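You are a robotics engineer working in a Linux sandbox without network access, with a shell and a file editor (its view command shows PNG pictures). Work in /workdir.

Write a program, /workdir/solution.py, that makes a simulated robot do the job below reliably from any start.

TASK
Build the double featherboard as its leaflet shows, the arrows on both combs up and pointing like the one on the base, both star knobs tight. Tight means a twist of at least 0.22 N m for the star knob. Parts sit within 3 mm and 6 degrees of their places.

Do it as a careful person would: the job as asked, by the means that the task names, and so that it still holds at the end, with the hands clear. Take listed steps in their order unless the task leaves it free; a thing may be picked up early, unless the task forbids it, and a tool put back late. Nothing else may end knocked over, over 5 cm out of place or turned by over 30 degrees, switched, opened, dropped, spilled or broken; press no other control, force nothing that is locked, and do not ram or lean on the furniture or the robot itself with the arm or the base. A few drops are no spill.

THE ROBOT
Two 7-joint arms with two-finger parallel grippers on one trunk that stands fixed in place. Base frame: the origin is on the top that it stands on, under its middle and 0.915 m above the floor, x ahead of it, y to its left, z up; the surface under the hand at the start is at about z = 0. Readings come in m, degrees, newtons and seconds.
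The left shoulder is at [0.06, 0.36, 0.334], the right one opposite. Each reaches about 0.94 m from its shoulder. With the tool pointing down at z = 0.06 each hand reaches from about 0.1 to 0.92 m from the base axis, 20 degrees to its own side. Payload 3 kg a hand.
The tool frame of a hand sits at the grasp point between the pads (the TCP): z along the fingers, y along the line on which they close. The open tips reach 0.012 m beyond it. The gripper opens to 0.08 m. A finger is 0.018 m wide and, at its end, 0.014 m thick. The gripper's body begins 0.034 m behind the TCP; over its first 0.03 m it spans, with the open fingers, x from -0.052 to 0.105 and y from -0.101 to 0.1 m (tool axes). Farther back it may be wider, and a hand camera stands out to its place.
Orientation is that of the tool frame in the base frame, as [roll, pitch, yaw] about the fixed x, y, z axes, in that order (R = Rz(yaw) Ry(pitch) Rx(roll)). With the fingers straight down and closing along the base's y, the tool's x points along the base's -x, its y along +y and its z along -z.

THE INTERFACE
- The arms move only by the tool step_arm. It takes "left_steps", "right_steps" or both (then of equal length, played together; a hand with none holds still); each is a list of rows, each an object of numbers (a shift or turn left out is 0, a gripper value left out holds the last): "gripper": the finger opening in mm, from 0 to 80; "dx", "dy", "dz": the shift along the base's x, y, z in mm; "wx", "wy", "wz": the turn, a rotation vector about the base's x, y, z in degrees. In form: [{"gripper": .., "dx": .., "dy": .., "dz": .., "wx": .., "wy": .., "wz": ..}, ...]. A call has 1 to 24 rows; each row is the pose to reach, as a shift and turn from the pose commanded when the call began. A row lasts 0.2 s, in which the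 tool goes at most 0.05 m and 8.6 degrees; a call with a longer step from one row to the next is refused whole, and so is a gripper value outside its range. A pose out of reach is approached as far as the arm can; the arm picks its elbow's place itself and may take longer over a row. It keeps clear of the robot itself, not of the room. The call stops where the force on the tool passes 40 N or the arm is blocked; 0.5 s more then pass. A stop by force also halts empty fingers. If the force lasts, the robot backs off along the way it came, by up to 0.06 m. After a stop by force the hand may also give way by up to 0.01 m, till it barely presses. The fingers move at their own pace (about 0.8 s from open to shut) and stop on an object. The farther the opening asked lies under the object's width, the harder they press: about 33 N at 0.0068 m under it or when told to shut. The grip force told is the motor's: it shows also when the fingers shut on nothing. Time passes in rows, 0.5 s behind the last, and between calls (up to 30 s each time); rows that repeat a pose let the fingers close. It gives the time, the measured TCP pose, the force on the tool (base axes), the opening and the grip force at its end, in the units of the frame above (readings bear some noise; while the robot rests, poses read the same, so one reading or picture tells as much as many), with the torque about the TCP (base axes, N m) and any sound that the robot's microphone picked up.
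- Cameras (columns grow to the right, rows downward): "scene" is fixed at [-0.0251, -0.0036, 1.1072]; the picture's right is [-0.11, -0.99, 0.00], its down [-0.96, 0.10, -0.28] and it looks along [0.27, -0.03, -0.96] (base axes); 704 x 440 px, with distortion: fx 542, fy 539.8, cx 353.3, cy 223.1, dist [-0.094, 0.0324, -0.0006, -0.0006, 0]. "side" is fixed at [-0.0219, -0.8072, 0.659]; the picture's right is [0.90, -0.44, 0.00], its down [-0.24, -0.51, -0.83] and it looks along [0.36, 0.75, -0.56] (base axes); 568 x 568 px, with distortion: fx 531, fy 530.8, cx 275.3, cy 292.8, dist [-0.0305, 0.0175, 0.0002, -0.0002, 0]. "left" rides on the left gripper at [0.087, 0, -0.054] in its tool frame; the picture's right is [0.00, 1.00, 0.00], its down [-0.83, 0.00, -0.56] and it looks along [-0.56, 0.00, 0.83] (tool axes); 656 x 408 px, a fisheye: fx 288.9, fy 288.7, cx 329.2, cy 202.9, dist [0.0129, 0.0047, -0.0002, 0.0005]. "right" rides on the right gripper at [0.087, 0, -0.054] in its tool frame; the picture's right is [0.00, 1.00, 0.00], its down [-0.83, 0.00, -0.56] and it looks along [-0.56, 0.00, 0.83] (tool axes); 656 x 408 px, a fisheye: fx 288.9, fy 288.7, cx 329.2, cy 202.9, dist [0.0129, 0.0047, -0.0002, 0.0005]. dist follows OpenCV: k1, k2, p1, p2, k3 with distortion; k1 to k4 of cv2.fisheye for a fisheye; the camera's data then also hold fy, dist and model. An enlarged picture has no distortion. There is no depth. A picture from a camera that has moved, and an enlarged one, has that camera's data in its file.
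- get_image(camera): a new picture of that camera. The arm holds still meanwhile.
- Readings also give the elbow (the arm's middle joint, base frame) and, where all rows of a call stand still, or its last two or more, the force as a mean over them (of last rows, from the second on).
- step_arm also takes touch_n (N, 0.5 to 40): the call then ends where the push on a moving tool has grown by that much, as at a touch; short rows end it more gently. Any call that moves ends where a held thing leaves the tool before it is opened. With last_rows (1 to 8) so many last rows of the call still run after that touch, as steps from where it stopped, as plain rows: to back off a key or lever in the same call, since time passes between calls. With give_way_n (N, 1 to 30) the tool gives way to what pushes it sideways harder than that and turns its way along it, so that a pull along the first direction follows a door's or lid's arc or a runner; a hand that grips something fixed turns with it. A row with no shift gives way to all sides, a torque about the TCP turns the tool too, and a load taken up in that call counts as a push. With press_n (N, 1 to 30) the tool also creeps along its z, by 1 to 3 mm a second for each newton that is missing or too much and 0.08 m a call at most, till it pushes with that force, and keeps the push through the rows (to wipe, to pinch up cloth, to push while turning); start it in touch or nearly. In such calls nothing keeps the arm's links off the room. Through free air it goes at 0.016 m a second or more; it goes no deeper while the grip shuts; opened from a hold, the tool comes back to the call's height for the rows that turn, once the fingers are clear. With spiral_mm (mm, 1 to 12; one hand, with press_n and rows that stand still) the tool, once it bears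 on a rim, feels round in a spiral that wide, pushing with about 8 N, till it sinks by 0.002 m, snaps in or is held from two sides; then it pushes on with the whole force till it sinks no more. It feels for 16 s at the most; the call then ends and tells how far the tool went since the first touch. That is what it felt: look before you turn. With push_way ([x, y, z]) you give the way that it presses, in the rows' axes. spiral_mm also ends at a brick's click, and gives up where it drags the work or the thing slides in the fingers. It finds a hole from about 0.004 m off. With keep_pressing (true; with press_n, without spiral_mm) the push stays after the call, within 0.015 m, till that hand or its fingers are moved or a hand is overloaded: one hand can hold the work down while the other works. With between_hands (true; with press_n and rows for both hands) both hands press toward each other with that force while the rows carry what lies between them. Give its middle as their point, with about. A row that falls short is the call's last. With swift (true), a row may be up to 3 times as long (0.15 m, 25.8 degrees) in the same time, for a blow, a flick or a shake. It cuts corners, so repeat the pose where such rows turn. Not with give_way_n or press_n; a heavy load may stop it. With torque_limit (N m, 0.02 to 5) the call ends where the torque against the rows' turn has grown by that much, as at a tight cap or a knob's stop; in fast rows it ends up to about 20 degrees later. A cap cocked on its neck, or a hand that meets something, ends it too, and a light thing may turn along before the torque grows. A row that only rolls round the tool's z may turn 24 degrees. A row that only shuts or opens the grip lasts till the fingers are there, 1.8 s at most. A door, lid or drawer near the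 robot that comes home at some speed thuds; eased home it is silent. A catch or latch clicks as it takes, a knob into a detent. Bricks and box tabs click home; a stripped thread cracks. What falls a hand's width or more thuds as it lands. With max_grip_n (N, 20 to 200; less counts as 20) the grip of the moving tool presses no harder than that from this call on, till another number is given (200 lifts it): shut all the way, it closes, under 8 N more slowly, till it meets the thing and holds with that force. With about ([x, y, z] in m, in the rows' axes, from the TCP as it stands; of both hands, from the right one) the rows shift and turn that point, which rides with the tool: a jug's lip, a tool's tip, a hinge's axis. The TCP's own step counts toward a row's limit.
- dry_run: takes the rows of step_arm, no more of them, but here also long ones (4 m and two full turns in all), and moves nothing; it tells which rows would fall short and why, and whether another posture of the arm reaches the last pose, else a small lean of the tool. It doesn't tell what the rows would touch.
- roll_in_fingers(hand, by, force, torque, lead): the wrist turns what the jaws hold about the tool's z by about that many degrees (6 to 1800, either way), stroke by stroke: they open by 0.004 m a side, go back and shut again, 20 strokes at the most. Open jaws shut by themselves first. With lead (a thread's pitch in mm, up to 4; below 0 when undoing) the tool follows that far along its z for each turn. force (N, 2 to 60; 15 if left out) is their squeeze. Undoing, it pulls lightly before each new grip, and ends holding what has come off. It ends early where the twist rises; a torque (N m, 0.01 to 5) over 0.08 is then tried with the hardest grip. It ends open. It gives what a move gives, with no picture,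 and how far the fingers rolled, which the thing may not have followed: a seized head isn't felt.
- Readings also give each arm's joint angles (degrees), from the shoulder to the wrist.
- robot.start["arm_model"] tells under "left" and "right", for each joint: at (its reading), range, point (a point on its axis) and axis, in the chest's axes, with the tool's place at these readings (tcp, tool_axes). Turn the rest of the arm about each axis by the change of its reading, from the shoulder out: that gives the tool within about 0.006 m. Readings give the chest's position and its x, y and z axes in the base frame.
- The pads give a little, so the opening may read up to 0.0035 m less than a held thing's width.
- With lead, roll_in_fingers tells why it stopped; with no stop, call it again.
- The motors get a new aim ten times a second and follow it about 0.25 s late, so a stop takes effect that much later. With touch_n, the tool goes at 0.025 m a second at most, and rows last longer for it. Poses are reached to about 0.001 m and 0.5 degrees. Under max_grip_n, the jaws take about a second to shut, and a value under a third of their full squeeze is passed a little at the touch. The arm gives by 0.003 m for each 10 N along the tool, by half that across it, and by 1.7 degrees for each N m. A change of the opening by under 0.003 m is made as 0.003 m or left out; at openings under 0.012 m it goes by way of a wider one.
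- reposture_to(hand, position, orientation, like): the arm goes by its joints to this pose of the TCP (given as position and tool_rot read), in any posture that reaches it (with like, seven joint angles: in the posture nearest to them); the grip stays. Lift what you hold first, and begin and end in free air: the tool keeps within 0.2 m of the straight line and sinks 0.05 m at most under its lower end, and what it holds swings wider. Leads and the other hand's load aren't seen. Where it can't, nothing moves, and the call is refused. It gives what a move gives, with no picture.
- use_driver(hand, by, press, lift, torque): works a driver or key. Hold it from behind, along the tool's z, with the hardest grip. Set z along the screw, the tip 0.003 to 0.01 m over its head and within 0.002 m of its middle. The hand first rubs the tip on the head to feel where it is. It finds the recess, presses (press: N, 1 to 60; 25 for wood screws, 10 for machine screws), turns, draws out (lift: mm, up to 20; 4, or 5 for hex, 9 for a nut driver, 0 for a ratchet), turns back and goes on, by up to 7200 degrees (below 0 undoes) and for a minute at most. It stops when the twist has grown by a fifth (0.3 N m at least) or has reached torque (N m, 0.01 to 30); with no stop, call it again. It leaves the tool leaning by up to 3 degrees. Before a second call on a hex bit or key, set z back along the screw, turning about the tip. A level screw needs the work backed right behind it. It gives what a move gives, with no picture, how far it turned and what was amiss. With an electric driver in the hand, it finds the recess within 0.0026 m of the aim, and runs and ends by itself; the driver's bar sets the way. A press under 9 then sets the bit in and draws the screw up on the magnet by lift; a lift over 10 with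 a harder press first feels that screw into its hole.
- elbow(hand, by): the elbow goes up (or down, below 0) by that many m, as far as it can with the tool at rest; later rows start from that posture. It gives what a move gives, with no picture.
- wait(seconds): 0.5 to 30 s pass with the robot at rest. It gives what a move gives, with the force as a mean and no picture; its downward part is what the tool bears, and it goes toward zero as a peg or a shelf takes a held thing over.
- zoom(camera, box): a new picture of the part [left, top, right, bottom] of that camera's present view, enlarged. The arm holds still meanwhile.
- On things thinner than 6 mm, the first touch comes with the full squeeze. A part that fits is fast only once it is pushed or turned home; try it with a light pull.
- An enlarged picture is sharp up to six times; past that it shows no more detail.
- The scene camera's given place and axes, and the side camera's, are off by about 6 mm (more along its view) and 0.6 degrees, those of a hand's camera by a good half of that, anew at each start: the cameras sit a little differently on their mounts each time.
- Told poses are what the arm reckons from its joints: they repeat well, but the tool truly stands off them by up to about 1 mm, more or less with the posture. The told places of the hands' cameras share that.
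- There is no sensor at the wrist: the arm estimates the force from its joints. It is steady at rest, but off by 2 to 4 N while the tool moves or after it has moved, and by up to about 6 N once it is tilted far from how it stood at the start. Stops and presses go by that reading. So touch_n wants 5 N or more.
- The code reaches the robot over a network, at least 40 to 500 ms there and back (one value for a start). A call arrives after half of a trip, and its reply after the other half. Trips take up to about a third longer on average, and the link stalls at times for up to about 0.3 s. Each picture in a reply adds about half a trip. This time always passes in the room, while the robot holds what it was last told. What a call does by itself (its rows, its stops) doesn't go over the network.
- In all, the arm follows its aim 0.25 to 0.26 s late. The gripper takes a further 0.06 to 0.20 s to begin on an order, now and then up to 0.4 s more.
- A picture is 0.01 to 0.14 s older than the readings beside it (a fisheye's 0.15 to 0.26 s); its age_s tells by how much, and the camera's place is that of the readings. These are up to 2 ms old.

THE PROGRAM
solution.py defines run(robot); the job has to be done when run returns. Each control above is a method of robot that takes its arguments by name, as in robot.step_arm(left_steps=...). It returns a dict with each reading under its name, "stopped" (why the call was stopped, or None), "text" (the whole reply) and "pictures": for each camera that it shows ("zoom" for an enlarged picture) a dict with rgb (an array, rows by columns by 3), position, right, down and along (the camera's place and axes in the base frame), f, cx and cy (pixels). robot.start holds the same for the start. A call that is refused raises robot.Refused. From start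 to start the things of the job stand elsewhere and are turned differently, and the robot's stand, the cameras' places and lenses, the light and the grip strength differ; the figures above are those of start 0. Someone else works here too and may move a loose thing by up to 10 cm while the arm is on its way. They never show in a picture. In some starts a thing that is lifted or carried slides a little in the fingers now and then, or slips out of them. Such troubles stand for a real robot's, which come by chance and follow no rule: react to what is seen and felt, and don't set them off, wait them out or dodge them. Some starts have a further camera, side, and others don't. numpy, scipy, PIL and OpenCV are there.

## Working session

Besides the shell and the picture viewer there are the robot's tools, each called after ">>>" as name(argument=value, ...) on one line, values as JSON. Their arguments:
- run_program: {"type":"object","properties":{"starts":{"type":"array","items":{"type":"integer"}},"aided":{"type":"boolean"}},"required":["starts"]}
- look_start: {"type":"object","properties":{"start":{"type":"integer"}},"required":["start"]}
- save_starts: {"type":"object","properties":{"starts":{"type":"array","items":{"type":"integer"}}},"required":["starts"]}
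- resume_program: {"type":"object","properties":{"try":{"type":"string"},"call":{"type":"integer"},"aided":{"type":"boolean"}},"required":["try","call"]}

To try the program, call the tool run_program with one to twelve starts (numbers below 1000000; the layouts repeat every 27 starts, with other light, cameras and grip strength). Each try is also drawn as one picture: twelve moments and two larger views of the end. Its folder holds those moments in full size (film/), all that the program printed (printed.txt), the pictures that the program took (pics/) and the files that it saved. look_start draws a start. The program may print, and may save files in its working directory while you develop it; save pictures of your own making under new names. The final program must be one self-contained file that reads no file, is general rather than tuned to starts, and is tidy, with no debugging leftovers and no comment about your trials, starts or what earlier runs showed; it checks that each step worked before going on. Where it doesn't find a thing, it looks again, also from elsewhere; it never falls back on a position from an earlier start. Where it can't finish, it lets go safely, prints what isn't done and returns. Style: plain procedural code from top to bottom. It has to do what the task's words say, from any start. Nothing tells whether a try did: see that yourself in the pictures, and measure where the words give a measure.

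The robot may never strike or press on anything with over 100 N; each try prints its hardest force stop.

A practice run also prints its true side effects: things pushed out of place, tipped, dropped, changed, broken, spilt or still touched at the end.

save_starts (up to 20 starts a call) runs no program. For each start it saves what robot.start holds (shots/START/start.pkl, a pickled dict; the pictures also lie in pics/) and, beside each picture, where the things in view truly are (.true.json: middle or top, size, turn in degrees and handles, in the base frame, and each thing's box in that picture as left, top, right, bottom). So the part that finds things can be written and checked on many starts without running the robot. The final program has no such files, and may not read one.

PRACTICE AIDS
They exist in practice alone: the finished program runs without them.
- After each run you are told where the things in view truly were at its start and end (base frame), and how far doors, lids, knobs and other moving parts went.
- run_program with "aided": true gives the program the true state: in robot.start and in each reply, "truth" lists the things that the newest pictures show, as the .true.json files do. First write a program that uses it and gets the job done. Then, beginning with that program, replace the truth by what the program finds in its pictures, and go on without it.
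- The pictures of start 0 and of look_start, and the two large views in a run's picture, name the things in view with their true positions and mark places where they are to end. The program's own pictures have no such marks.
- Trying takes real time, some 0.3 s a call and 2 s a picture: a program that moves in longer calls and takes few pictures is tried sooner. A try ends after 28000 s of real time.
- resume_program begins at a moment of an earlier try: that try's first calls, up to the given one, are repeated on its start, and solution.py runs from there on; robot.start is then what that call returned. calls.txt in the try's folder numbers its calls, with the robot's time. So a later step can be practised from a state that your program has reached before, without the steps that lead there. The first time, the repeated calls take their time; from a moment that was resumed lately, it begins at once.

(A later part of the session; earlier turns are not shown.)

```bash
cd /workdir; cat src/h_plan.py
```

```text
# ---------------------------------------------------------------- planning
# A grip says how a hand holds a part: its kind, its pose T in the tool frame, and the width between the fingers.

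TOP_COMB = PLATE + COMB + SPACER

# The places on the base, in the leaflet's order. The upper comb leans its weight a little back onto the spacers.
PLACES = [Record(name=name, kind=name.split()[-1], spot=np.array(spot)) for name, spot in (
    ("lower comb", (0, 0, PLATE)),
    ("first spacer", (0, STUD_Y, PLATE + COMB)), ("second spacer", (0, -STUD_Y, PLATE + COMB)),
    ("upper comb", (-0.0009, 0, TOP_COMB)),
    ("first washer", (0, STUD_Y, TOP_COMB + COMB)), ("second washer", (0, -STUD_Y, TOP_COMB + COMB)),
    ("first knob", (0, -STUD_Y, TOP_COMB + COMB + WASHER)), ("second knob", (0, STUD_Y, TOP_COMB + COMB + WASHER)))]
UPPER_COMB, KNOBS = PLACES[3], PLACES[6:]

THREAD_START = STUD_TOP - 0.005
HUB, KNOB_HEAD = 0.0192, mm_block(-20, 20, -20, 20, 12, 24)
HOVER = 0.08
LEANS = (0, 10, -10, 22, -22, 28, 35, -35, -42, -48)
RESTS = {"comb": (0, 180), "spacer": (0, 90), "washer": (0,), "knob": (0, 90, 180)}


def across(first, step):
    return [turn(UP, a)[:, 0] for a in range(first, 180, step)]


# Where the fingers may close on a part: point, direction, width, how far the TCP may stand back from the point, a cost.
PINCHES = {
    "comb": [((0.0145, y, 0.007), (1, 0, 0), 0.056, (0.009, 0.0115), 1000 * abs(y))
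             for y in (0, -0.03, 0.03, -0.052, 0.052)]
    + [((x, 0, 0.007), UP, COMB, (0.002, 0.007), 60) for x in (0, 0.028)],
    "spacer": [((0, 0, 0.01), way, 0.022, (0.007, 0.0095), 0) for way in across(0, 15)]
    + [((0, 0, 0.01), UP, SPACER, (0.005, 0.008), 60)],
    "washer": [((0, 0, 0.001), way, 0.024, (0.007, 0.0135), 0) for way in across(0, 15)],
    "knob": [((0, 0, 0.018), way, 0.0355, (0.003, 0.0085), 0) for way in across(30, 60)]
    + [((0, 0, 0.018), way, 0.039, (0.003, 0.0085), 40) for way in across(0, 60)]
    + [((0, 0, 0.002), way, HUB, (0.005, 0.008), 40) for way in across(0, 30)]}


def base_pose():
    if not lying("base"):
        raise Trouble("the base is not where it was")
    return lying("base")[0].T


def backed(T, distance):
    return T @ pose([0, 0, -distance])


def right_way_up(kind, T, up=UP):
    """A ring has no top and no front: of its equal poses, the one with z most nearly up and y across that."""
    if kind not in RINGS:
        return T
    z = T[:3, 2] * (1 if T[:3, 2] @ up >= 0 else -1)
    y = unit(np.cross(z, [1, 0, 0]) if angle(z, up) < 8 else np.cross(up, z))
    axes = np.c_[np.cross(y, z), y, z]
    return pose(middle_of(kind, T) - axes @ SHAPES[kind].middle, axes)


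def grip_at(kind, T, pinch, axes, blocks):
    """The best grip on a part at T for a hand with these axes that closes on that pinch, or None."""
    point, _, width, backs, _ = pinch
    around = blocks + [(T @ KNOB_HEAD[0], KNOB_HEAD[1])] * (width == HUB)
    # Leaning fingers that stand on the ground reach a flat part only with their low corner.
    slope = axes[:, 0] @ T[:3, 2]
    ways = [(k, aside) for k in range(len(backs)) for aside in (0, -0.004, 0.004, -0.007, 0.007)
            if backs[k] < FINGERTIP or 0.009 * abs(slope) - aside * slope < 0.0008]
    poses, options = [pose(apply(T, point) + axes @ [aside, 0, -backs[k]], axes) for k, aside in ways], []
    for spare in (0.018, 0.008):
        balls = hand_balls(min(width + spare, WIDEST))
        for (k, aside), at, room in zip(ways, poses, tool_clearance(poses, balls, around)):
            cost = 60 * k + 8000 * abs(aside) + 5000 * (0.018 - spare) + 20000 * max(0, 0.005 - room)
            options += [(cost, at, spare, backs[k], balls)] if room > 0.0012 else []
    points, shut = apply(T, SHAPES[kind].edges[::2, :3]), hand_balls(width + 0.004)
    for cost, at, spare, back, balls in cheapest_first(options)[:4]:
        way_in = tool_clearance([backed(at, d) for d in (0.02, 0.05, HOVER)], balls, blocks)
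        if (way_in > (0.002, 0.004, 0.012)).all() and ball_gaps(points, apply(at, shut[:, :3]), shut[:, 3]).min() > 0:
            return Record(kind=kind, T=inverse(at) @ T, width=width, opening=width + spare, cost=cost,
                          feels=back > FINGERTIP)
    return None


def grips_on(kind, T, blocks):
    """The grips that an open hand can take on a part at T, the best first; each has its cost and its opening."""
    grips, blocks = [], [one for one in blocks if distance_to_blocks(T[None, :3, 3], [one])[0] < 0.25]
    for pinch in PINCHES[kind]:
        way = T[:3, :3] @ pinch[1]
        for y, lean in itertools.product((way, -way) if abs(way[2]) < 0.35 else (), LEANS):
            z = unit(y * y[2] - UP)
            grip = grip_at(kind, T, pinch, np.c_[np.cross(y, z), y, z] @ turn([0, 1, 0], -lean), blocks)
            if grip:
                grip.cost += pinch[4] + 2 * abs(lean)
                grips.append(grip)
    return sorted(grips, key=lambda grip: grip.cost)


FREE_GRIPS = {kind: grips_on(kind, pose(UP), []) for kind in ("comb", "knob")}


def tool_for(grip, place, yaw):
    """The tool's pose that has a part at its place, or a knob at the start of its thread. A comb fixes the yaw."""
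    T = base_pose() @ pose(np.r_[place.spot[:2], THREAD_START] if grip.kind == "knob" else place.spot)
    if grip.kind != "comb":
        T = pose(T[:3, 3], turn(UP, yaw + 90 - heading(grip.T[1, :3])))
    return T @ inverse(grip.T)


def viewpoint_for(grip, place, seat):
    """The tool's pose from which the camera sees both the part in the hand and the studs."""
    height = STUD_TOP + 0.022 - (THREAD_START if grip.kind == "knob" else place.spot[2])
    return shifted(seat, base_pose()[:3, :3] @ [0.09 * (grip.kind == "comb"), 0, height])


def hides_base(hand, grip, at):
    """Whether the part in a hand at that pose keeps its camera from seeing the base's arrow."""
    arrow_rim, camera = apply(base_pose(), BASE_ARROW[:, :3]), (at @ now.seat[hand])[:3, 3]
    return behind_shape(arrow_rim, camera, grip.kind, at @ grip.T, 0.002).mean() > 0.6


def plan_fitting(hand, grip, place, near):
    """How a hand with that grip best brings the part to its place, or None."""
    lean = angle(grip.T[:3, 2], -UP)
    if lean > (9 if grip.kind == "knob" else 36):
        return None
    blocks, balls, plans = obstacles(level=True), hand_balls(min(grip.width + 0.012, WIDEST)), []
    for yaw in (0,) if grip.kind == "comb" else (0, 30, -30, 60, -60, 90, -90, 135, -135, 180):
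        if plans and abs(yaw) > abs(plans[0].yaw) + 30:
            break
        seat = tool_for(grip, place, yaw)
        viewpoint = viewpoint_for(grip, place, seat)
        drops = np.array([0] if grip.kind == "knob" else [0, 0.002, 0.004, 0.006])
        room = tool_clearance([shifted(seat, drop * UP) for drop in drops], balls, blocks)
        if grip.kind == "knob":
            full_turn = [tool_for(grip, place, a) for a in range(0, 360, 20)]
            room = room.clip(max=tool_clearance(full_turn, balls, blocks).min())
        prices = np.where(room > 0.0008, 12000 * drops + 15000 * np.maximum(0, 0.004 - room), np.inf)
        can_see = tool_clearance([viewpoint], balls, blocks)[0] > 0.015 and not hides_base(hand, grip, viewpoint)
        if np.isfinite(prices.min()) and can_see:
            found = best_posture(hand, [viewpoint, seat], blocks, near)
            if found:
                plans.append(Record(cost=found[0] + prices.min() + 0.7 * abs(yaw) + lean, posture=found[1],
                                    yaw=yaw, drop=drops[prices.argmin()]))
    return cheapest(plans)


def plan_meeting(giver, grip, theirs, near):
    """The postures in which two hands best meet, pointing at each other, with a part between them. Or None."""
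    taker, blocks, plans = other(giver), obstacles(), []
    for y, spin in itertools.product((0, -0.14, 0.14), range(5, 360, 90)):
        middle = np.array([now.board[0, 3] + 0.06, y, 0.23])
        at = pose(middle, turn([1, 0, 0], -90 * MIRROR[giver]) @ turn(UP, spin))
        at_theirs = at @ grip.T @ inverse(theirs.T)
        rooms = [tool_clearance([T], cover_with(held), blocks)[0] for T, held in ((at, grip), (at_theirs, theirs))]
        if min(rooms) < 0.025:
            continue
        giving = best_posture(giver, [at, backed(at, HOVER)], blocks, near)
        taking = giving and best_posture(taker, [backed(at_theirs, HOVER), at_theirs], blocks, joints(taker))
        if taking:
            cost = giving[0] + taking[0] + 500 * max(0, 0.15 - abs(y - base_pose()[1, 3]))
            plans.append(Record(cost=cost, giving=giving[1], taking=taking[1], grip=theirs))
    return cheapest(plans)


def plan_handover(giver, grip, place, near):
    """How a part that is held from below best goes over to the other hand, so that this one can fit it. Or None."""
    if angle(grip.T[:3, 2], UP) > 36 or grip.kind not in FREE_GRIPS:
        return None
    mine, options = hand_balls(min(grip.width + 0.018, WIDEST)), []
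    for theirs in FREE_GRIPS[grip.kind]:
        if options and theirs.cost > options[0][1].cost + 25:
            break
        balls = hand_balls(min(theirs.opening, WIDEST))
        centres = np.array([apply(backed(grip.T @ inverse(theirs.T), d), balls[:, :3]) for d in (0, 0.02)])
        if (ball_gaps(centres, mine[:, :3], mine[:, 3]) - balls[:, 3]).min() > 0.004:
            fitting = plan_fitting(other(giver), theirs, place, joints(other(giver)))
            if fitting:
                options.append((fitting.cost + theirs.cost, theirs))
    for cost, theirs in cheapest_first(options):
        meeting = plan_meeting(giver, grip, theirs, near)
        if meeting:
            meeting.cost += cost
            return meeting
    return None


def free_spots(kind, start):
    """Spots on the kit board with room for a part: well away from other things, and not far from start."""
    grid = np.array(list(itertools.product(np.linspace(-0.1, 0.1, 9), np.linspace(-0.32, 0.32, 25), [BOARD_TOP])))
    spots = apply(now.board, grid)
    room = distance_to_blocks(spots + 0.004 * UP, obstacles()[2:]) - (0.04 if kind == "comb" else 0.02)
    from_base = np.linalg.norm((spots - base_pose()[:3, 3])[:, :2], axis=1)
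    cost = (np.linalg.norm((spots - start)[:, :2], axis=1) + 8 * np.maximum(0, 0.05 - room)
            + 3 * np.maximum(0, 0.2 - from_base) + 2 * np.abs(grid[:, 0] + 0.01))
    chosen = []
    for k in np.argsort(cost):
        if room[k] > 0.005 and from_base[k] > 0.14 and all(apart(spots[k], spot) > 0.055 for spot in chosen):
            chosen.append(spots[k])
    return chosen[:8]


def effort_to_stand_up(kind, T, blocks):
    """What it costs a hand to get at a part on its side, leaning far over its top end so as to stand it up."""
    costs = [np.inf]
    for top, hand in itertools.product((T[:3, 2], -T[:3, 2])[:1 + (kind == "spacer")], HANDS):
        at = pose(middle_of(kind, T) + 0.01 * UP, tool_axes(heading(top), LEANS[-1]))
        if tool_clearance([at, backed(at, HOVER)], hand_balls(0.05), blocks).min() > 0.005:
            costs += (best_posture(hand, [backed(at, HOVER), at], blocks, joints(hand)) or [])[:1]
    return min(costs)


def plan_setting_down(hand, grip, rest, near, slack=15):
    """How a hand best puts a part on the kit board, tilted by about that angle of rest. Or None."""
    blocks, balls = obstacles(), hand_balls(min(grip.width + 0.012, WIDEST))
    tilts = {lean: angle((tool_axes(0, lean) @ grip.T[:3, :3])[:, 2], UP) for lean in (0, *range(-48, 36, 4), 35)}
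    misses = {lean: abs((min(tilt, 180 - tilt) if grip.kind in RINGS else tilt) - rest) for lean, tilt in tilts.items()}
    leans = sorted((lean for lean in misses if misses[lean] <= slack), key=lambda lean: misses[lean] + 0.2 * abs(lean))
    spots = free_spots(grip.kind, tool_at(hand, near)[:3, 3]) if leans else []
    for lean, spot in itertools.product(leans[:1] + leans[2::2], spots):
        plans = []
        for yaw in range(-135, 181, 45):
            T = lay(grip.kind, tool_axes(yaw, lean) @ grip.T[:3, :3], spot)
            poses = [shifted(T @ inverse(grip.T), drop * UP) for drop in (0, 0.003, 0.006)]
            poses = [at for at, room in zip(poses, tool_clearance(poses, balls, blocks)) if room > 0.0008]
            if poses and distance_to_blocks(apply(T, SHAPES[grip.kind].edges[::4, :3]), blocks[2:]).min() > 0.008:
                found = best_posture(hand, [shifted(poses[0], HOVER * UP), poses[0]], blocks, near)
                cost = found[0] + (effort_to_stand_up(grip.kind, T, blocks) if rest == 90 else 0) if found else np.inf
                if np.isfinite(cost):
                    plans.append(Record(cost=cost + 6 * misses[lean], posture=found[1], at=poses[0], T=T))
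        if plans:
            return cheapest(plans)
    return None


def plan_picking(thing, place):
    """The best hand, grip and posture for a part: to fit it, to pass it to the other hand, or to put it down better."""
    T, blocks = right_way_up(thing.kind, thing.T), obstacles(but=thing)
    grips = grips_on(thing.kind, T, blocks)
    sequels = [(plan_fitting, place), (plan_handover, place)] if thing.kind == place.kind else []
    sequels += [(plan_setting_down, rest) for rest in RESTS[thing.kind]]
    starts = {}
    for awkward, (plan_sequel, aim) in itertools.product((False, True), sequels):
        plans = []
        for number, grip in enumerate(grips):
            if (grip.cost > 200) != awkward:
                continue
            if plans and grip.cost > plans[0].grip.cost + 35:
                break
            at = T @ inverse(grip.T)
            for hand in HANDS:
                if any(tried == hand and is_close(at, where) for tried, where in now.failed_grasps):
                    continue
                if (number, hand) not in starts:
                    starts[number, hand] = best_posture(hand, [backed(at, HOVER), at], blocks, joints(hand))
                start = starts[number, hand]
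                if start and all(grip.cost + start[0] < plan.first_cost + 50 for plan in plans):
                    sequel = plan_sequel(hand, grip, aim, start[1])
                    if sequel:
                        plans.append(Record(first_cost=grip.cost + start[0], cost=grip.cost + start[0] + sequel.cost,
                                            hand=hand, grip=grip, posture=start[1], at=at, sequel=plan_sequel))
        if plans:
            return cheapest(plans)
    if now.failed_grasps:
        now.failed_grasps = []
        return plan_picking(thing, place)
    raise NoRoom(f"no hand can take the {thing.kind} at {T[:3, 3].round(3)}")


def plan_pushing(thing, way, distance, blocks):
    """How the shut fingers of a hand best push a part that far along that way; one on edge is pushed over. Or None."""
    points, middle = apply(thing.T, SHAPES[thing.kind].edges[:, :3]), middle_of(thing.kind, thing.T)
    bottom, top = points[:, 2].min(), points[:, 2].max()
    heights = np.arange(top - 0.02 if top - bottom > 0.04 else bottom + 0.002, max(top - 0.007, bottom + 0.003), 0.006)
    asides = (0, 0.012, -0.012, 0.022, -0.022) if thing.kind == "comb" else (0,)
    across_way, balls, options = np.cross(UP, way), hand_balls(0.002), []
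    for height, aside in itertools.product(heights, asides):
        ahead = (np.abs((points - middle) @ across_way - aside) < 0.017) & (points[:, 2] > height - 0.003)
        if not ahead.any() or len(options) > 5:
            continue
        start = middle + aside * across_way - (((middle - points[ahead]) @ way).max() + 0.023) * way
        for yaw, lean in itertools.product((0, 90, 180, 270), (0, 20, -20, -35)):
            at = pose([*start[:2], height + FINGERTIP + 0.003 * (lean != 0)], tool_axes(heading(way) + yaw, lean))
            stations = [shifted(at, HOVER * UP), at, shifted(at, (distance + 0.009) * way)]
            path = [shifted(at, d * way) for d in np.arange(0, distance + 0.01, 0.008)]
            path += [shifted(T, z * UP) for T in stations[1:] for z in (0.02, 0.05, HOVER)]
            starts_clear = tool_clearance([at], balls, blocks_of([thing]))[0] > 0.002
            if starts_clear and tool_clearance(path, balls, blocks).min() > 0.001:
                options.append((4000 * abs(aside) + 2 * abs(lean), stations))
    plans = []
    for (cost, stations), hand in itertools.product(cheapest_first(options)[:4], HANDS):
        found = best_posture(hand, stations, blocks, joints(hand))
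        if found:
            plans.append(Record(cost=cost + found[0] / 2, hand=hand, posture=found[1], at=stations[1],
                                way=way, distance=distance))
    return cheapest(plans)


def plan_shoving(thing):
    """How a part that no hand can take is best pushed to where one can, or at least to more room. Or None."""
    kind, options, plans = thing.kind, [], []
    blocks = [one for one in obstacles(but=thing) if distance_to_blocks(thing.T[None, :3, 3], [one])[0] < 0.4]
    points = apply(thing.T, SHAPES[kind].edges[::3, :3]) + 0.005 * UP
    on_edge = kind == "comb" and abs(thing.T[2, 2]) < 0.5
    distances = (0.04, 0.08, 0.125) if kind == "comb" else (0.025, 0.05, 0.09)
    for bearing, distance in itertools.product(range(0, 360, 30), distances):
        way = base_pose()[:3, :3] @ turn(UP, bearing)[:, 0]
        path = points + np.arange(0, distance + 0.001, 0.005)[:, None, None] * way
        rooms = np.array([distance_to_blocks(path, [one]).min(1) for one in blocks])
        if (rooms.min(1) > np.minimum(rooms[:, 0], 0.003) - 0.002).all():
            end = apply(inverse(now.board), middle_of(kind, thing.T) + distance * way)
            off_board = (np.abs(end[:2]) > BOARD_SIZE[:2] / 2 - 0.02).any()
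            squareness = 10 * abs(way @ thing.T[:3, 2]) if on_edge else 4 * np.abs(way @ thing.T[:3, :2]).max()
            gain = 3000 * min(0.03, rooms[2:, -1].min()) + 100 * squareness * (kind == "comb")
            options.append((400 * distance + 150 * off_board - gain, way, distance))
    for cost, way, distance in cheapest_first(options):
        plan = len(plans) < 4 and plan_pushing(thing, way, distance, blocks)
        if plan:
            grips = [] if on_edge else grips_on(kind, right_way_up(kind, shifted(thing.T, distance * way)), blocks)
            plan.cost += cost + min([250] + [grip.cost for grip in grips])
            plans.append(plan)
    return cheapest(plans)
```

```bash
cd /workdir; cat src/i_hand.py src/k_run.py
```

```text
# ---------------------------------------------------------------- handling parts

def look_closely(hand, thing):
    """Measures a part anew from the hand that hovers over it, unless others hide it. Tells whether it is there."""
    kind, others = thing.kind, known(but=thing)
    middle = middle_of(kind, thing.T)
    view = view_of(hand, middle, SHAPES[kind].radius + 0.03)
    if visible_edges(view, kind, thing.T, others)[3] < 0.3:
        dbg('hover hidden')  #DBG
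        return True
    if kind == "comb":
        merit, T = fit_large(view, kind, thing.T, others)
    else:
        merit, T = identify(view, kind, view_pixels(view, middle), 0.018, others, WAYS[kind][0], earlier=[thing.T])
    flip = np.diag([1, 1, 1] if T[2, 2] > 0 else [1, -1, -1])
    for ground in surfaces(middle_of(kind, T), UP, SHAPES[kind].radius * 0.8, others):
        on_ground = inverse(ground) @ T
        flat = ground @ lay(kind, upright(on_ground[:3, :3] @ flip) @ flip, middle_of(kind, on_ground) * [1, 1, 0])
        if turn_between(flat, T) < 8 and abs(middle_of(kind, flat)[2] - middle_of(kind, T)[2]) < 0.004:
            T = refine(view, kind, flat, [8, 8, 0.1, 0.1, 0.1, 10], ground[:3, :3], (8, 5, 3, 2, 2), others)
            break
    dbg('hover', hand, kind, f'{merit:.2f}', 'then', f'{support(view, kind, T, others):.2f}', 'colour', has_its_colour(view, kind, T, others), 'at', middle_of(kind, T), 'moved', 1000 * (middle_of(kind, T) - middle_of(kind, thing.T)), 'tilt', round(angle(T[:3, 2], UP))); draw(view, [(kind, T, others)], 'hover')  #DBG
    thing.T = T
    twins = [one for one in others if one.kind == kind and apart(middle_of(kind, one.T), middle_of(kind, T)) < 0.01]
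    return merit > FAIR[kind] and not twins


def slid_poses(picture, kind, start, at):
    """The poses into which a part can have slid or turned in a hand that is at that pose; the best matches first."""
    grain, step, most = (0.0007, 1.5, 21) if kind == "comb" else (0.0004, 5, 45)
    view, matches = make_view(picture, middle_of(kind, start), SHAPES[kind].radius + 0.025, grain), []
    slips = np.array(list(itertools.product(range(-16, 17), [0], range(-12, 13)))) @ at[:3, :3].T / 1000
    for degrees in np.arange(-most, most + 1, step):
        T = at @ pose(axes=turn([0, 1, 0], degrees)) @ inverse(at) @ start
        points, _, normals, share = visible_edges(view, kind, T)
        if len(points) > 15:
            match = (sample(view.soft, view_pixels(view, points + slips[:, None])) * doubled(normals)).sum(-1).mean(1)
            matches.append((match.max() * min(1.0, share / 0.5), shifted(T, slips[match.argmax()])))
    return [T for _, T in best_first(matches)]


def look_at_held(hand):
    """Measures how the part sits in the fingers now, for it may have slid."""
    settle()
    grip, at = now.held[hand], tool(hand)
    kind, expected = grip.kind, at @ grip.T
    view = view_of(hand, middle_of(kind, expected), SHAPES[kind].radius + 0.015)
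    slack = [2, 0.5, 2, 4 if kind == "washer" else 1, 6, 2]

    def fitted(guess):
        T = refine(view, kind, guess, slack, at[:3, :3], searches=(12, 8, 5, 3, 2, 2))
        return support(view, kind, T), T

    merit, T = fitted(expected)
    first = merit  #DBG
    if merit < 0.55:
        guesses = [guess for guess in slid_poses(view.picture, kind, T, at)
                   if kind != "washer" or has_its_colour(view, kind, guess, ())]
        merit, T = best_of([(merit + 0.08, T)] + [fitted(guess) for guess in [T] + guesses[:6]])
    dbg('held', hand, kind, f'{first:.2f} {merit:.2f}', 'shift', 1000 * (middle_of(kind, T) - middle_of(kind, expected)) @ at[:3, :3], 'turn', Rotation.from_matrix(T[:3, :3] @ expected[:3, :3].T).as_rotvec(degrees=True) @ at[:3, :3]); draw(view, [(kind, T, ())], 'held')  #DBG
    if merit > 0.3:
        grip.T = right_way_up(kind, inverse(at) @ T, -UP)


def is_near(hand, T, posture):
    """Whether a short straight move brings the hand to that pose and about to that posture."""
    return is_close(tool(hand), T) and joint_distance(joints(hand), posture) < 40


def feel_toward(hand, T):
    """Moves gently to T. Tells whether the hand got there without meeting anything."""
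    for _ in range(2):
        if not slide(hand, T, stride=0.003, rest=1, touch_n=8):
            return True
    return apart(tool(hand)[:3, 3], T[:3, 3]) < 0.003


def lower(hand, by, touch, stride=0.0015):
    """Lowers the hand by that much, or till it touches. Tells whether it touched."""
    return by > 0 and bool(slide(hand, shifted(tool(hand), -by * UP), stride=stride, rest=1, touch_n=touch))


def rise(hand, height):
    if tool(hand)[2, 3] < height:
        glide(hand, shifted(tool(hand), (height - tool(hand)[2, 3]) * UP), stride=0.015)


def grasp(hand, grip, at):
    """From the pose that hovers over it, goes to a part and shuts the fingers on it."""
    set_grip(hand, grip.opening)
    glide(hand, backed(at, HOVER))
    glide(hand, backed(at, 0.025))
    settle()
    arrived = feel_toward(hand, at)
    if arrived:
        lower(hand, 0.009 * grip.feels, touch=6, stride=0.0005)
        set_grip(hand, 0)
    dbg('grasp', hand, grip.kind, arrived, 'opening', opening(hand), 'off', 1000 * (inverse(tool(hand)) @ at)[:3, 3])  #DBG
    if not arrived or not -0.0045 < opening(hand) - grip.width < 0.0045:
        set_grip(hand, grip.opening)
        glide(hand, backed(at, HOVER))
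        raise Trouble(f"the {hand} hand got no proper hold of a {grip.kind}")
    short_by = (inverse(tool(hand)) @ at)[:3, 3]
    now.held[hand] = Record(kind=grip.kind, width=opening(hand), T=shifted(grip.T, short_by * [1, 0, 1]))


def release(hand, spare=0.012):
    grip, now.held[hand] = now.held[hand], None
    set_grip(hand, grip.width + spare)


def pick_up(thing, place):
    """Takes a part from the bench and lifts it. Returns the hand."""
    now.spot, plan = middle_of(thing.kind, thing.T), None
    try:
        plan = plan_picking(thing, place)
        for _ in range(3):
            dbg('plan', plan.hand, thing.kind, plan.sequel.__name__, 'lean', round(angle(plan.at[:3, 2], -UP)), 'yaw', round(heading(plan.at[:3, 1]) - 90), 'cost', round(plan.grip.cost), round(plan.cost))  #DBG
            travel(plan.hand, plan.posture)
            if not look_closely(plan.hand, thing):
                raise Trouble(f"the {thing.kind} is not where it was")
            plan = plan_picking(thing, place)
            if is_near(plan.hand, backed(plan.at, HOVER), plan.posture):
                break
        else:
            travel(plan.hand, plan.posture)
        grasp(plan.hand, plan.grip, plan.at)
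    except Trouble as trouble:
        now.failed_grasps += [(plan.hand, plan.at)] if plan else []
        now.misses += [] if isinstance(trouble, Refusal) else [now.spot]
        raise
    finally:
        forget(thing)
    rise(plan.hand, plan.at[2, 3] + 0.02)
    glide(plan.hand, backed(plan.at, HOVER), stride=0.015)
    return plan.hand


def shove(thing):
    """Pushes a part with the shut fingers to where a hand can take it."""
    plan = plan_shoving(thing)
    if plan is None:
        raise Trouble(f"the {thing.kind} can neither be taken nor pushed clear")
    dbg('shove', plan.hand, thing.kind, plan.way * plan.distance, 'lean', round(angle(plan.at[:3, 2], -UP)), 'at', plan.at[:3, 3])  #DBG
    hand = plan.hand
    travel(hand, plan.posture)
    set_grip(hand, 0)
    glide(hand, shifted(plan.at, 0.03 * UP))
    feel_toward(hand, plan.at)
    lower(hand, 0.009 * (thing.kind == "washer"), touch=6, stride=0.0005)
    slide(hand, shifted(tool(hand), (plan.distance + 0.009) * plan.way), stride=0.004, touch_n=14)
    now.spot = middle_of(thing.kind, thing.T) + plan.distance * plan.way
    slide(hand, shifted(tool(hand), 0.003 * UP - 0.005 * plan.way))
    rise(hand, plan.at[2, 3] + HOVER)


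def hand_over(giver, plan):
    """Passes the part to the other hand. Returns that hand."""
    taker, grip = other(giver), now.held[giver]
    travel(giver, plan.giving)
    set_grip(taker, plan.grip.opening)
    follow_way(taker, plan.taking)
    look_at_held(giver)
    at = tool(giver) @ grip.T @ inverse(plan.grip.T)
    if not is_near(taker, backed(at, HOVER), plan.taking):
        found = best_posture(taker, [backed(at, HOVER), at], obstacles(), joints(taker))
        follow_way(taker, found[1] if found else plan.taking)
    grasp(taker, plan.grip, at)
    release(giver, 0.018)
    glide(giver, backed(tool(giver), HOVER))
    return taker


def put_down(hand):
    """Puts the part in a hand on a free spot of the kit board, upright if that can be done."""
    grip = now.held[hand]
    look_at_held(hand)
    ways = [(rest, 18) for rest in RESTS[grip.kind]] + [(0, 180)]
    plan = next(filter(None, (plan_setting_down(hand, grip, rest, joints(hand), slack) for rest, slack in ways)), None)
    if plan is None:
        raise Trouble(f"there is no spot for the {grip.kind} in the {hand} hand")
    dbg('put down', hand, grip.kind, 'tilt', round(angle(plan.T[:3, 2], UP)), 'at', middle_of(grip.kind, plan.T), 'lean', round(angle(plan.at[:3, 2], -UP)))  #DBG
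    travel(hand, plan.posture)
    glide(hand, shifted(plan.at, 0.02 * UP))
    if not lower(hand, 0.016, touch=8, stride=0.003):
        lower(hand, 0.008, touch=6, stride=0.0006)
    T = tool(hand) @ grip.T
    release(hand)
    add_thing(grip.kind, T, 1.0)
    glide(hand, backed(tool(hand), 0.03))
    rise(hand, plan.at[2, 3] + HOVER)


# ---------------------------------------------------------------- the job

HALVES = {"left": (-0.025, 0.19, BOARD_TOP), "right": (-0.025, -0.25, BOARD_TOP)}


def begin(robot):
    now.robot, now.reply, now.is_still, now.random = robot, robot.start, True, np.random.default_rng(0)
    now.held, now.things, now.fitted, now.tight, now.comb_off = dict.fromkeys(HANDS), [], {}, set(), 0.0
    now.board, now.board_colour, now.spot, now.misses, now.failed_grasps = None, {}, None, [], []
    now.mount = {camera: np.eye(4) for camera in robot.start["pictures"]}
    now.first = {camera: label(picture, camera) for camera, picture in robot.start["pictures"].items()}
    now.seat = {hand: inverse(tool(hand)) @ camera_pose(now.first[hand]) for hand in HANDS}


def survey():
    """Finds the kit board, then looks over each half of it with the hand of that side."""
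    calibrated = {hand: calibrate(hand, now.first[hand]) for hand in HANDS}
    now.board = find_board(now.first.values())
    if now.board is None:
        for hand in HANDS:
            slide(hand, shifted(tool(hand), [0, -0.12 * MIRROR[hand], 0.08]), touch_n=10)
        now.board = find_board([photo(camera) for camera in now.first])
    if now.board is None:
        raise DeadEnd("the kit board is not to be seen")
    for hand, centre in HALVES.items():
        overlook([hand], apply(now.board, centre), 0.45)
        if not calibrated[hand]:
            calibrate(hand, photo(hand))
        scan(hand, apply(now.board, centre), 0.22)


def look_over_base(place, yaw=0, slant=25):
    """Looks closely at the base: whether the part for a place is on, how the top comb lies, what lies loose on top."""
    target = apply(base_pose(), [0, 0, place.spot[2]])
    hand = overlook(HANDS, target, 0.26, yaw, slant)
    inspect(hand, place)
    for comb in [comb for comb in PLACES if comb.kind == "comb" and comb.name in now.fitted][-1:]:
        merit, T, _ = look_at_place(hand, comb)
        now.fitted[comb.name].T = T if merit > FAIR["comb"] else now.fitted[comb.name].T
    if any(missing(kind) > 0 for kind in SMALL):
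        find_small(view_of(hand, target, 0.13), target, 0.1, thorough=True, on_top=True)
    if missing("comb") > 0:
        find_comb_on_base(hand, base_pose())
    dbg('on top', hand, [(t.kind, (1000 * middle_of(t.kind, t.T)).round().astype(int).tolist(), round(angle(t.T[:3, 2], UP)), round(float(t.merit), 2)) for t in now.things if np.linalg.norm(t.T[:3, 3] - target) < 0.15])  #DBG


def search(kind, place):
    """Looks over the bench, ever more closely and from other sides, till all parts of this kind have turned up."""
    wide = [(centre, 0.45, 0.22, 0, 0, False) for centre in HALVES.values()]
    outer = [((x, y, 0), 0.4, 0.2, 0, 0, False) for x, y in ((-0.2, 0), (-0.05, -0.5), (0, 0.45))]
    close = [((-0.02, y, BOARD_TOP), 0.33, 0.17, yaw, 15, True) for yaw in (60, -60) for y in (0, -0.28, 0.28)]
    for centre, distance, reach, yaw, slant, thorough in wide + outer + close:
        if missing(kind) <= 0:
            return
        if (centre, distance, reach, yaw, slant, thorough) == close[0]:
            now.misses = []
        try:
            target = apply(now.board, centre)
            scan(overlook(HANDS, target, distance, yaw, slant), target, reach, thorough)
            if missing(kind) > 0 and lying("base") and abs(centre[1]) < 0.1:
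                look_over_base(place, 2 * yaw, 2 * slant)
        except Trouble as trouble:
            print("Looking on, as", trouble)
    if not lying(kind) and place.name not in now.fitted:
        raise DeadEnd(f"no {kind} is to be found")


def in_the_way_of(place):
    """The loose parts that lie where a part, or the fingers that bring it, have to go."""
    x, y, z = 1000 * place.spot
    bounds = (-42, 71, -80, 80, -5) if place.kind == "comb" else (x - 38, x + 38, y - 38, y + 38, z + 1)
    space = mm_block(*bounds, 200)
    to_base = inverse(base_pose())
    return [thing for thing in now.things if thing.kind != "base"
            and distance_to_blocks(apply(to_base @ thing.T, SHAPES[thing.kind].edges[:, :3]), [space]).min() < 0.002]


def bring_part(place):
    """Picks up the part for a place and fits it. One that is in the way, or lies badly, is put down better instead."""
    search("base", place)
    if not in_the_way_of(place):
        search(place.kind, place)
    if place.name in now.fitted:
        return
    thing = (in_the_way_of(place) + lying(place.kind))[0]
    try:
        hand = pick_up(thing, place)
    except NoRoom as trouble:
        shove(thing)
        raise Trouble(f"{trouble}, so it was pushed")
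    for _ in range(2):
        grip = now.held[hand]
        if grip.kind != place.kind or in_the_way_of(place):
            break
        plan = plan_fitting(hand, grip, place, joints(hand))
        if plan:
            return fit(hand, place, plan)
        plan = plan_handover(hand, grip, place, joints(hand))
        if not plan:
            break
        hand = hand_over(hand, plan)
    put_down(hand)


def free_hands():
    """Lifts the hands clear of the work and puts down what they hold."""
    for hand in sorted(HANDS, key=lambda hand: now.held[hand] is not None):
        if not now.held[hand] and opening(hand) < 0.03:
            set_grip(hand, 0.03)
        if tool(hand)[2, 2] > -0.5 and not now.held[hand]:
            slide(hand, backed(tool(hand), 0.05), touch_n=10)
        rise(hand, 0.135)
        if now.held[hand]:
            put_down(hand)


def take_stock(place):
    """After some trouble: frees the hands and looks at what lies where it happened."""
    target, bases = np.r_[now.spot[:2], BOARD_TOP], lying("base")
    free_hands()
    hand = overlook(HANDS, target, 0.38)
    scan(hand, target, 0.19)
    if bases and not lying("base") and missing("comb") > 0:
        find_comb_on_base(hand, bases[0].T)
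        confirm_large(hand, "base", bases[0].T)
    search("base", place)
    if apart(base_pose()[:3, 3], target) < 0.2:
        look_over_base(place)


def attempt(step, place):
    """Takes a step of the work at a place. After a trouble it takes stock, till that goes well."""
    for task in [step] + [take_stock] * 5:
        try:
            return task(place)
        except Trouble as trouble:
            print(f"At the {place.name}: {trouble}")
    raise DeadEnd(f"there is no way to go on with the {place.name}")


def work_at(place):
    """Works at a place till it is done."""
    for _ in range(14):
        attempt(tighten if place.name in now.fitted else bring_part, place)
        if place.name in (now.tight if place.kind == "knob" else now.fitted):
            return
    raise DeadEnd(f"the {place.name} kept going wrong")


def let_go():
    """Sets down what the hands still hold, just where they are."""
    for hand in HANDS:
        if now.held[hand]:
            lower(hand, tool(hand)[2, 3], touch=6, stride=0.004)
            release(hand)
            rise(hand, tool(hand)[2, 3] + HOVER)


def finish():
    """Leaves both hands empty and clear of the work."""
    for step in (free_hands, let_go, lambda: park("left"), lambda: park("right")):
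        try:
            step()
        except Trouble as trouble:
            print("While clearing the hands:", trouble)


def run(robot):
    begin(robot)
    try:
        survey()
        for place in PLACES[:-1]:
            work_at(place)
        for _ in range(3):
            if now.comb_off > 0.002:
                attempt(true_up, KNOBS[0])
                work_at(KNOBS[0])
        work_at(KNOBS[1])
        # Tightening the second knob may have eased the first.
        work_at(KNOBS[0])
    except (Trouble, DeadEnd) as reason:
        print("Stopping:", reason)
    if now.board is not None:
        finish()
    dbg('crept', np.percentile([c[0] for c in now.crept], [50, 90, 100]), np.percentile([c[1] for c in now.crept], [50, 90, 100]), len(now.crept))  #DBG
    undone = [f"the {place.name} is not fitted" for place in PLACES if place.name not in now.fitted]
    undone += [f"the {place.name} is not tight" for place in KNOBS if place.name not in now.tight]
    undone += ["the upper comb is not centred"] if now.comb_off > 0.003 else []
    print("Not done: " + ", ".join(undone) if undone else "The featherboard is built and both knobs are tight.")
```

```bash
cd /workdir; cat src/j_fit.py
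```

```text
# ---------------------------------------------------------------- fitting parts on the base

PITCH = 0.00125
TIGHT = 0.22
KNOB_OPENING, KNOB_HOVER = 0.054, 0.065


def locate_base(hand):
    """Measures anew where the base stands. Tells whether the hand's camera shows it about where it was."""
    B, base = base_pose(), lying("base")[0]
    view = view_of(hand, apply(B, [-0.02, 0, 0.035]), 0.11)
    in_hands = [Record(kind=grip.kind, T=tool(holder) @ grip.T) for holder, grip in now.held.items() if grip]
    others = known(but=base) + in_hands
    for yaw in (0, -10, 10):
        merit, T = fit_large(view, "base", B @ pose(axes=turn(UP, yaw)), others)
        dbg('base', hand, f'{merit:.2f}', 'at', T[:3, 3], 'moved', 1000 * (T[:3, 3] - B[:3, 3]), 'yaw', round(heading(T[:3, 0]), 1)); draw(view, [('base', T, others)], 'base')  #DBG
        if merit > FAIR["base"]:
            base.T = T
            return True
    return False


def sittings(place):
    """The poses in which a part may sit at its place. A comb that is not yet clamped droops on its feathers' side."""
    if place.kind == "knob":
        return [pose(place.spot + z * UP, turn(UP, spin)) for z in (0, 0.004, 0.008) for spin in range(0, 60, 12)]
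    pivot = np.array([0.011, 0, TOP_COMB] if place.spot[2] >= TOP_COMB else [0.014, 0, PLATE])
    return [pose(pivot, turn([0, 1, 0], droop)) @ pose(place.spot - pivot) for droop in (0, 6, 12, 17)]


def look_at_place(hand, place):
    """The best support, and the pose on the base, for the part at a place; and all other parts that are known."""
    B, kind = base_pose(), place.kind
    guesses = [B @ T for T in sittings(place)]
    middle = middle_of(kind, guesses[0])
    others = [thing for thing in known() if thing.kind != kind or apart(middle_of(kind, thing.T), middle) > 0.014]
    view = view_of(hand, middle, SHAPES[kind].radius + 0.015)
    guesses += [slide_match(view, kind, T, 0.004, others)[1] for T in guesses if kind == "washer"]
    slack = {"comb": [5, 2, 1, 1, 4, 4], "knob": [0.7, 0.7, 4, 1, 1, 12]}.get(kind, [1.5, 1.5, 1, 3, 3, 1])
    fits = [refine(view, kind, T, slack, B[:3, :3], searches=(12, 8, 5, 3, 2, 2), others=others) for T in guesses]
    merit, T = best_of((support(view, kind, T, others), T) for T in fits)
    draw(view, [(kind, T, others)], 'inspect')  #DBG
    return merit, inverse(B) @ T, others


def inspect(hand, place):
    """Notes the part at a place as fitted if the hand's camera shows it sitting there. Tells whether it does.

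    One that is on its stud but sits badly is noted as a loose part, to be taken off again.
    """
    locate_base(hand)
    kind, (merit, T, others) = place.kind, look_at_place(hand, place)
    off, highest = T[:3, 3] - place.spot, 0.011 if kind == "knob" else 0.006
    sits = merit > FAIR[kind] - 0.1 and np.hypot(*off[:2]) < 0.004 and -0.003 < off[2] < highest
    if kind == "comb":
        sits &= abs(T[0, 3]) < 0.002 and abs(heading(T[:3, 0])) < 3.5
    dbg('inspect', hand, place.name, f'{merit:.2f}', sits, 'off', 1000 * off, 'tilt', round(angle(T[:3, 2], UP), 1), 'yaw', round(heading(T[:3, 0]), 1))  #DBG
    if sits or merit > FAIR[kind]:
        now.things = [thing for thing in now.things if any(thing is kept for kept in others)]
    if sits:
        now.fitted[place.name] = Record(kind=kind, spot=place.spot, T=pose(place.spot) if kind in RINGS else T)
    elif merit > FAIR[kind] and place.name not in now.fitted:
        add_thing(kind, base_pose() @ T, 2.0)
    return sits


def held_on_base(hand):
    """The pose of the part in a hand, in the base's frame."""
    return inverse(base_pose()) @ tool(hand) @ now.held[hand].T


def yaw_of(hand):
    return heading(tool(hand)[:3, 1]) - 90


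def windup(hand):
    """How far a hand that points down has to roll back to have the best room for half a turn clockwise."""
    return MIRROR[hand] * (joints(hand)[6] - (JOINT_LOW[6] + JOINT_HIGH[6]) / 2) + 90


def face_base(hand):
    """Rolls a hand that points down till its camera is on the robot's side, where the combs do not hide the base."""
    roll(hand, windup(hand) + (-yaw_of(hand) - windup(hand) + 260) % 360 - 260)


def thread_on_stud(hand, place, plan):
    """From the viewpoint, brings the part's hole over the stud and lowers it. Tells whether the stud went in."""
    grip = now.held[hand]
    if grip.kind == "knob":
        roll(hand, windup(hand))
    seat = tool_for(grip, place, yaw_of(hand))
    at_tip = shifted(seat, (STUD_TOP - (THREAD_START if grip.kind == "knob" else place.spot[2])) * UP)
    for height in (0.022, 0.005):
        glide(hand, shifted(at_tip, height * UP), stride=0.02 if height > 0.01 else 0.01)
        settle()
    dbg('over the stud', 1000 * (tool(hand)[:3, 3] - at_tip[:3, 3]))  #DBG
    lower(hand, 0.013, touch=7)
    dbg('lowered', 1000 * held_on_base(hand)[:3, 3], now.reply['stopped'])  #DBG
    for feeling in ({}, {}, {"spiral_mm": 3}):
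        if held_on_base(hand)[2, 3] > STUD_TOP - 0.003:
            play(hand, [{}] * 3, press_n=8, push_way=[0, 0, -1], **feeling)
            dbg('SPIRAL', feeling, 1000 * held_on_base(hand)[:3, 3], [l for l in now.reply['text'].split('\n') if 'since' in l], now.reply[hand + '_force'])  #DBG
    if held_on_base(hand)[2, 3] > STUD_TOP - 0.003 or grip.kind == "knob":
        return held_on_base(hand)[2, 3] <= STUD_TOP - 0.003
    goal = place.spot[2] + plan.drop
    for _ in range(3):
        if not lower(hand, held_on_base(hand)[2, 3] - goal - 0.005, touch=10, stride=0.004):
            break
    lower(hand, held_on_base(hand)[2, 3] - goal + 0.002, touch=6, stride=0.001)
    dbg('seated', 1000 * held_on_base(hand)[:3, 3], 'goal', goal, now.reply['stopped'])  #DBG
    return held_on_base(hand)[2, 3] < goal + 0.005


def centre_comb(hand, place, lift):
    """Shifts the comb in the hand along its slots till it sits as the leaflet shows, lifting it that much meanwhile."""
    for _ in range(2):
        locate_base(hand)
        look_at_held(hand)
        B, T = base_pose(), held_on_base(hand)
        off, askew = T[0, 3] - place.spot[0], heading(T[:3, 0])
        dbg('centre', 1000 * T[:3, 3], askew)  #DBG
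        if abs(off) < 0.0007 and abs(askew) < 1:
            return
        at = B @ pose(T[:3, 3] - [off, 0, 0], turn(UP, -askew) @ T[:3, :3]) @ inverse(now.held[hand].T)
        rise(hand, tool(hand)[2, 3] + lift)
        slide(hand, shifted(at, lift * UP), stride=0.001, rest=1, touch_n=6)
        lower(hand, 1.5 * lift, touch=6, stride=0.001)


def stroke(hand, press, degrees=180, **options):
    """Turns the knob in a hand clockwise, following its thread. Tells whether it came to a stop."""
    angles = np.r_[0, 0, np.linspace(0, degrees, 23)[1:]]
    rows = [{"wz": -float(a), "dz": -1000 * (press + PITCH * float(a) / 360)} for a in angles]
    return bool(play(hand, rows, **options))


def fit(hand, place, plan):
    """Puts the part in a hand on its place, lets go and looks at it."""
    grip, now.spot = now.held[hand], base_pose()[:3, 3]
    travel(hand, plan.posture)
    for tried in range(4):
        if not locate_base(hand):
            raise Trouble("the base is not where it was")
        look_at_held(hand)
        plan = plan_fitting(hand, grip, place, joints(hand))
        if plan is None:
            raise Trouble(f"the {grip.kind} cannot be fitted as it sits in the hand")
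        dbg('fitting', hand, 'yaw', plan.yaw, 'drop', plan.drop, 'cost', round(plan.cost))  #DBG
        viewpoint = viewpoint_for(grip, place, tool_for(grip, place, plan.yaw))
        if is_near(hand, viewpoint, joints(hand) if tried else plan.posture):
            glide(hand, viewpoint)
            if thread_on_stud(hand, place, plan):
                break
            rise(hand, viewpoint[2, 3])
        travel(hand, plan.posture)
    else:
        raise Trouble(f"the {grip.kind} does not go onto the stud")
    if grip.kind == "comb":
        centre_comb(hand, place, lift=0.002)
    if grip.kind == "knob":
        stroke(hand, 0.002, torque_limit=0.6, about=(tool(hand)[:3, :3] @ grip.T[:3, 3]).tolist())
    release(hand, 0.016 if grip.kind == "knob" else 0.012)
    rise(hand, viewpoint[2, 3] + 0.015)
    if grip.kind == "knob":
        face_base(hand)
    if not inspect(hand, place):
        raise Trouble(f"the {place.name} is not seen to sit in its place")


def wring(hand, idle):
    """Turns a knob on in small steps, pressing so that the base stays put.

    Tells whether it prised the fingers apart, which takes more twist than is asked, and whether the twist read high.
    """
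    play(hand, [{"dz": -3.0}, {"dz": -6.0}, {"dz": -6.0}])
    twists, openings = [0.0] * 6, [opening(hand)]
    for _ in range(12):
        stopped = play(hand, [{"wz": -1.0}, {"wz": -2.0}, {"wz": -2.0}])
        twists.append(twist(hand) - idle)
        openings.append(opening(hand))
        prised = openings[-1] - min(openings) > 0.0007 and twists[-1] > TIGHT
        if prised or stopped or np.mean(twists[-4:]) > 3 * TIGHT:
            break
    dbg('wring', prised, (100 * np.array(twists[6:])).round().astype(int), (1e4 * np.array(openings)).round().astype(int), 'idle', round(idle, 2), 'force', now.reply[hand + '_force'], now.reply[hand + '_grasp_force'])  #DBG
    return prised, np.mean(twists[-4:]) > 2 * TIGHT


def hover_over_knob(place):
    """Brings the best hand over a knob that is on its stud and looks at that. Returns the hand."""
    now.spot = base_pose()[:3, 3]
    above = pose(apply(base_pose(), place.spot + KNOB_HOVER * UP), tool_axes(0))
    stations = [above, shifted(above, -0.045 * UP)]
    options = [(best_posture(hand, stations, obstacles(), joints(hand)), hand) for hand in HANDS]
    options = [(found[0], hand, found[1]) for found, hand in options if found]
    if not options:
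        raise Trouble(f"no hand reaches the {place.name}")
    _, hand, posture = cheapest_first(options)[0]
    travel(hand, posture)
    set_grip(hand, KNOB_OPENING)
    if not inspect(hand, place):
        raise Trouble(f"the {place.name} is not seen on its stud")
    return hand


def take_knob(hand, T, back, force):
    """Rolls the hand back by about that angle and shuts it on two flats of the knob at T. Returns the idle twist."""
    flats = heading(T[:3, 0])
    roll(hand, back + (flats - yaw_of(hand) - back + 30) % 60 - 30)
    at = pose(T[:3, 3] + 0.021 * UP, tool_axes(yaw_of(hand) + (flats - yaw_of(hand) + 30) % 60 - 30))
    if tool(hand)[2, 3] > at[2, 3] + 0.025:
        glide(hand, shifted(at, 0.02 * UP))
    if not feel_toward(hand, at):
        raise Trouble("the fingers do not get round the knob")
    idle = twist(hand)
    set_grip(hand, 0, force)
    if not 0.032 < opening(hand) < 0.042:
        raise Trouble("the fingers got no hold of the knob")
    return idle


def leave_knob(hand, place):
    set_grip(hand, KNOB_OPENING)
    rise(hand, apply(base_pose(), place.spot)[2] + KNOB_HOVER)


def screw_down(hand, place):
    """Turns a knob, grip by grip, till it comes to a stop, and then wrings it. Returns what the wringing tells."""
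    T, idle, wrung = base_pose() @ now.fitted[place.name].T, [0.0], 0
    is_snug = place.name in now.tight
    while True:
        idle.append(take_knob(hand, T, windup(hand), force=20))
        start, to_go = yaw_of(hand), (inverse(base_pose()) @ T)[2, 3] - place.spot[2]
        if is_snug:
            prised, reads_high = wring(hand, np.mean(idle))
            is_snug, wrung = False, wrung + 1
            if prised or reads_high or wrung == 2:
                return prised, reads_high
        else:
            is_snug = stroke(hand, 0.005, torque_limit=0.65 if to_go > 0.0015 else 0.35) or to_go < -0.0012
            is_snug = is_snug or (start - yaw_of(hand) + 90) % 360 < 180
            dbg('stroke', hand, round(start), round(yaw_of(hand)), 'snug', is_snug, 'to go', round(1000 * to_go, 1), 'opening', opening(hand), 'twist', twist(hand), now.reply[hand + '_force'])  #DBG
        sunk = PITCH * ((start - yaw_of(hand) + 90) % 360 - 90) / 360
        T = pose(T[:3, 3] - sunk * UP, turn(UP, yaw_of(hand)))
        set_grip(hand, KNOB_OPENING)


def tighten(place):
    """Screws a knob that sits on its stud down, and notes it as tight if it proves so.

    It does if it prises the fingers apart, or if it turns the base along while that is pressed onto the board.
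    """
    hand = hover_over_knob(place)
    before = base_pose()
    try:
        prised, reads_high = screw_down(hand, place)
    finally:
        leave_knob(hand, place)
    face_base(hand)
    now.tight.discard(place.name)
    if not inspect(hand, place):
        raise Trouble(f"the {place.name} is not seen on its stud")
    is_down = now.fitted[place.name].T[2, 3] < place.spot[2] + 0.002
    if is_down and (prised or reads_high and turn_between(before, base_pose()) > 3):
        now.tight.add(place.name)
        merit, T, _ = look_at_place(hand, UPPER_COMB)
        now.comb_off = np.linalg.norm(T[:2, 3]) if merit > FAIR["comb"] else now.comb_off
        dbg('watch', f'{merit:.2f}', 1000 * (T[:3, 3] - [0, 0, TOP_COMB]), 'tilt', round(angle(T[:3, 2], UP), 1), 'yaw', round(heading(T[:3, 0]), 1))  #DBG


def ease(place):
    """Undoes a knob by a third of a turn."""
    hand = hover_over_knob(place)
    now.tight.discard(place.name)
    try:
        take_knob(hand, base_pose() @ now.fitted[place.name].T, windup(hand) - 150, force=200)
        stroke(hand, 0.007, degrees=-120)
    finally:
        leave_knob(hand, place)
    face_base(hand)
    locate_base(hand)


def true_up(knob):
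    """Eases the knob that holds the upper comb and centres that again, for it may creep as it is drawn down level."""
    ease(knob)
    comb = now.fitted.pop(UPPER_COMB.name)
    comb.T = pose(comb.spot)
    try:
        plan = plan_picking(Record(kind="comb", T=base_pose() @ comb.T), UPPER_COMB)
    finally:
        now.fitted[UPPER_COMB.name] = comb
    travel(plan.hand, plan.posture)
    if not locate_base(plan.hand):
        raise Trouble("the base is not where it was")
    grasp(plan.hand, plan.grip, base_pose() @ comb.T @ inverse(plan.grip.T))
    try:
        centre_comb(plan.hand, UPPER_COMB, lift=0)
    finally:
        if now.held[plan.hand]:
            release(plan.hand, 0.018)
    glide(plan.hand, backed(tool(plan.hand), HOVER))
```

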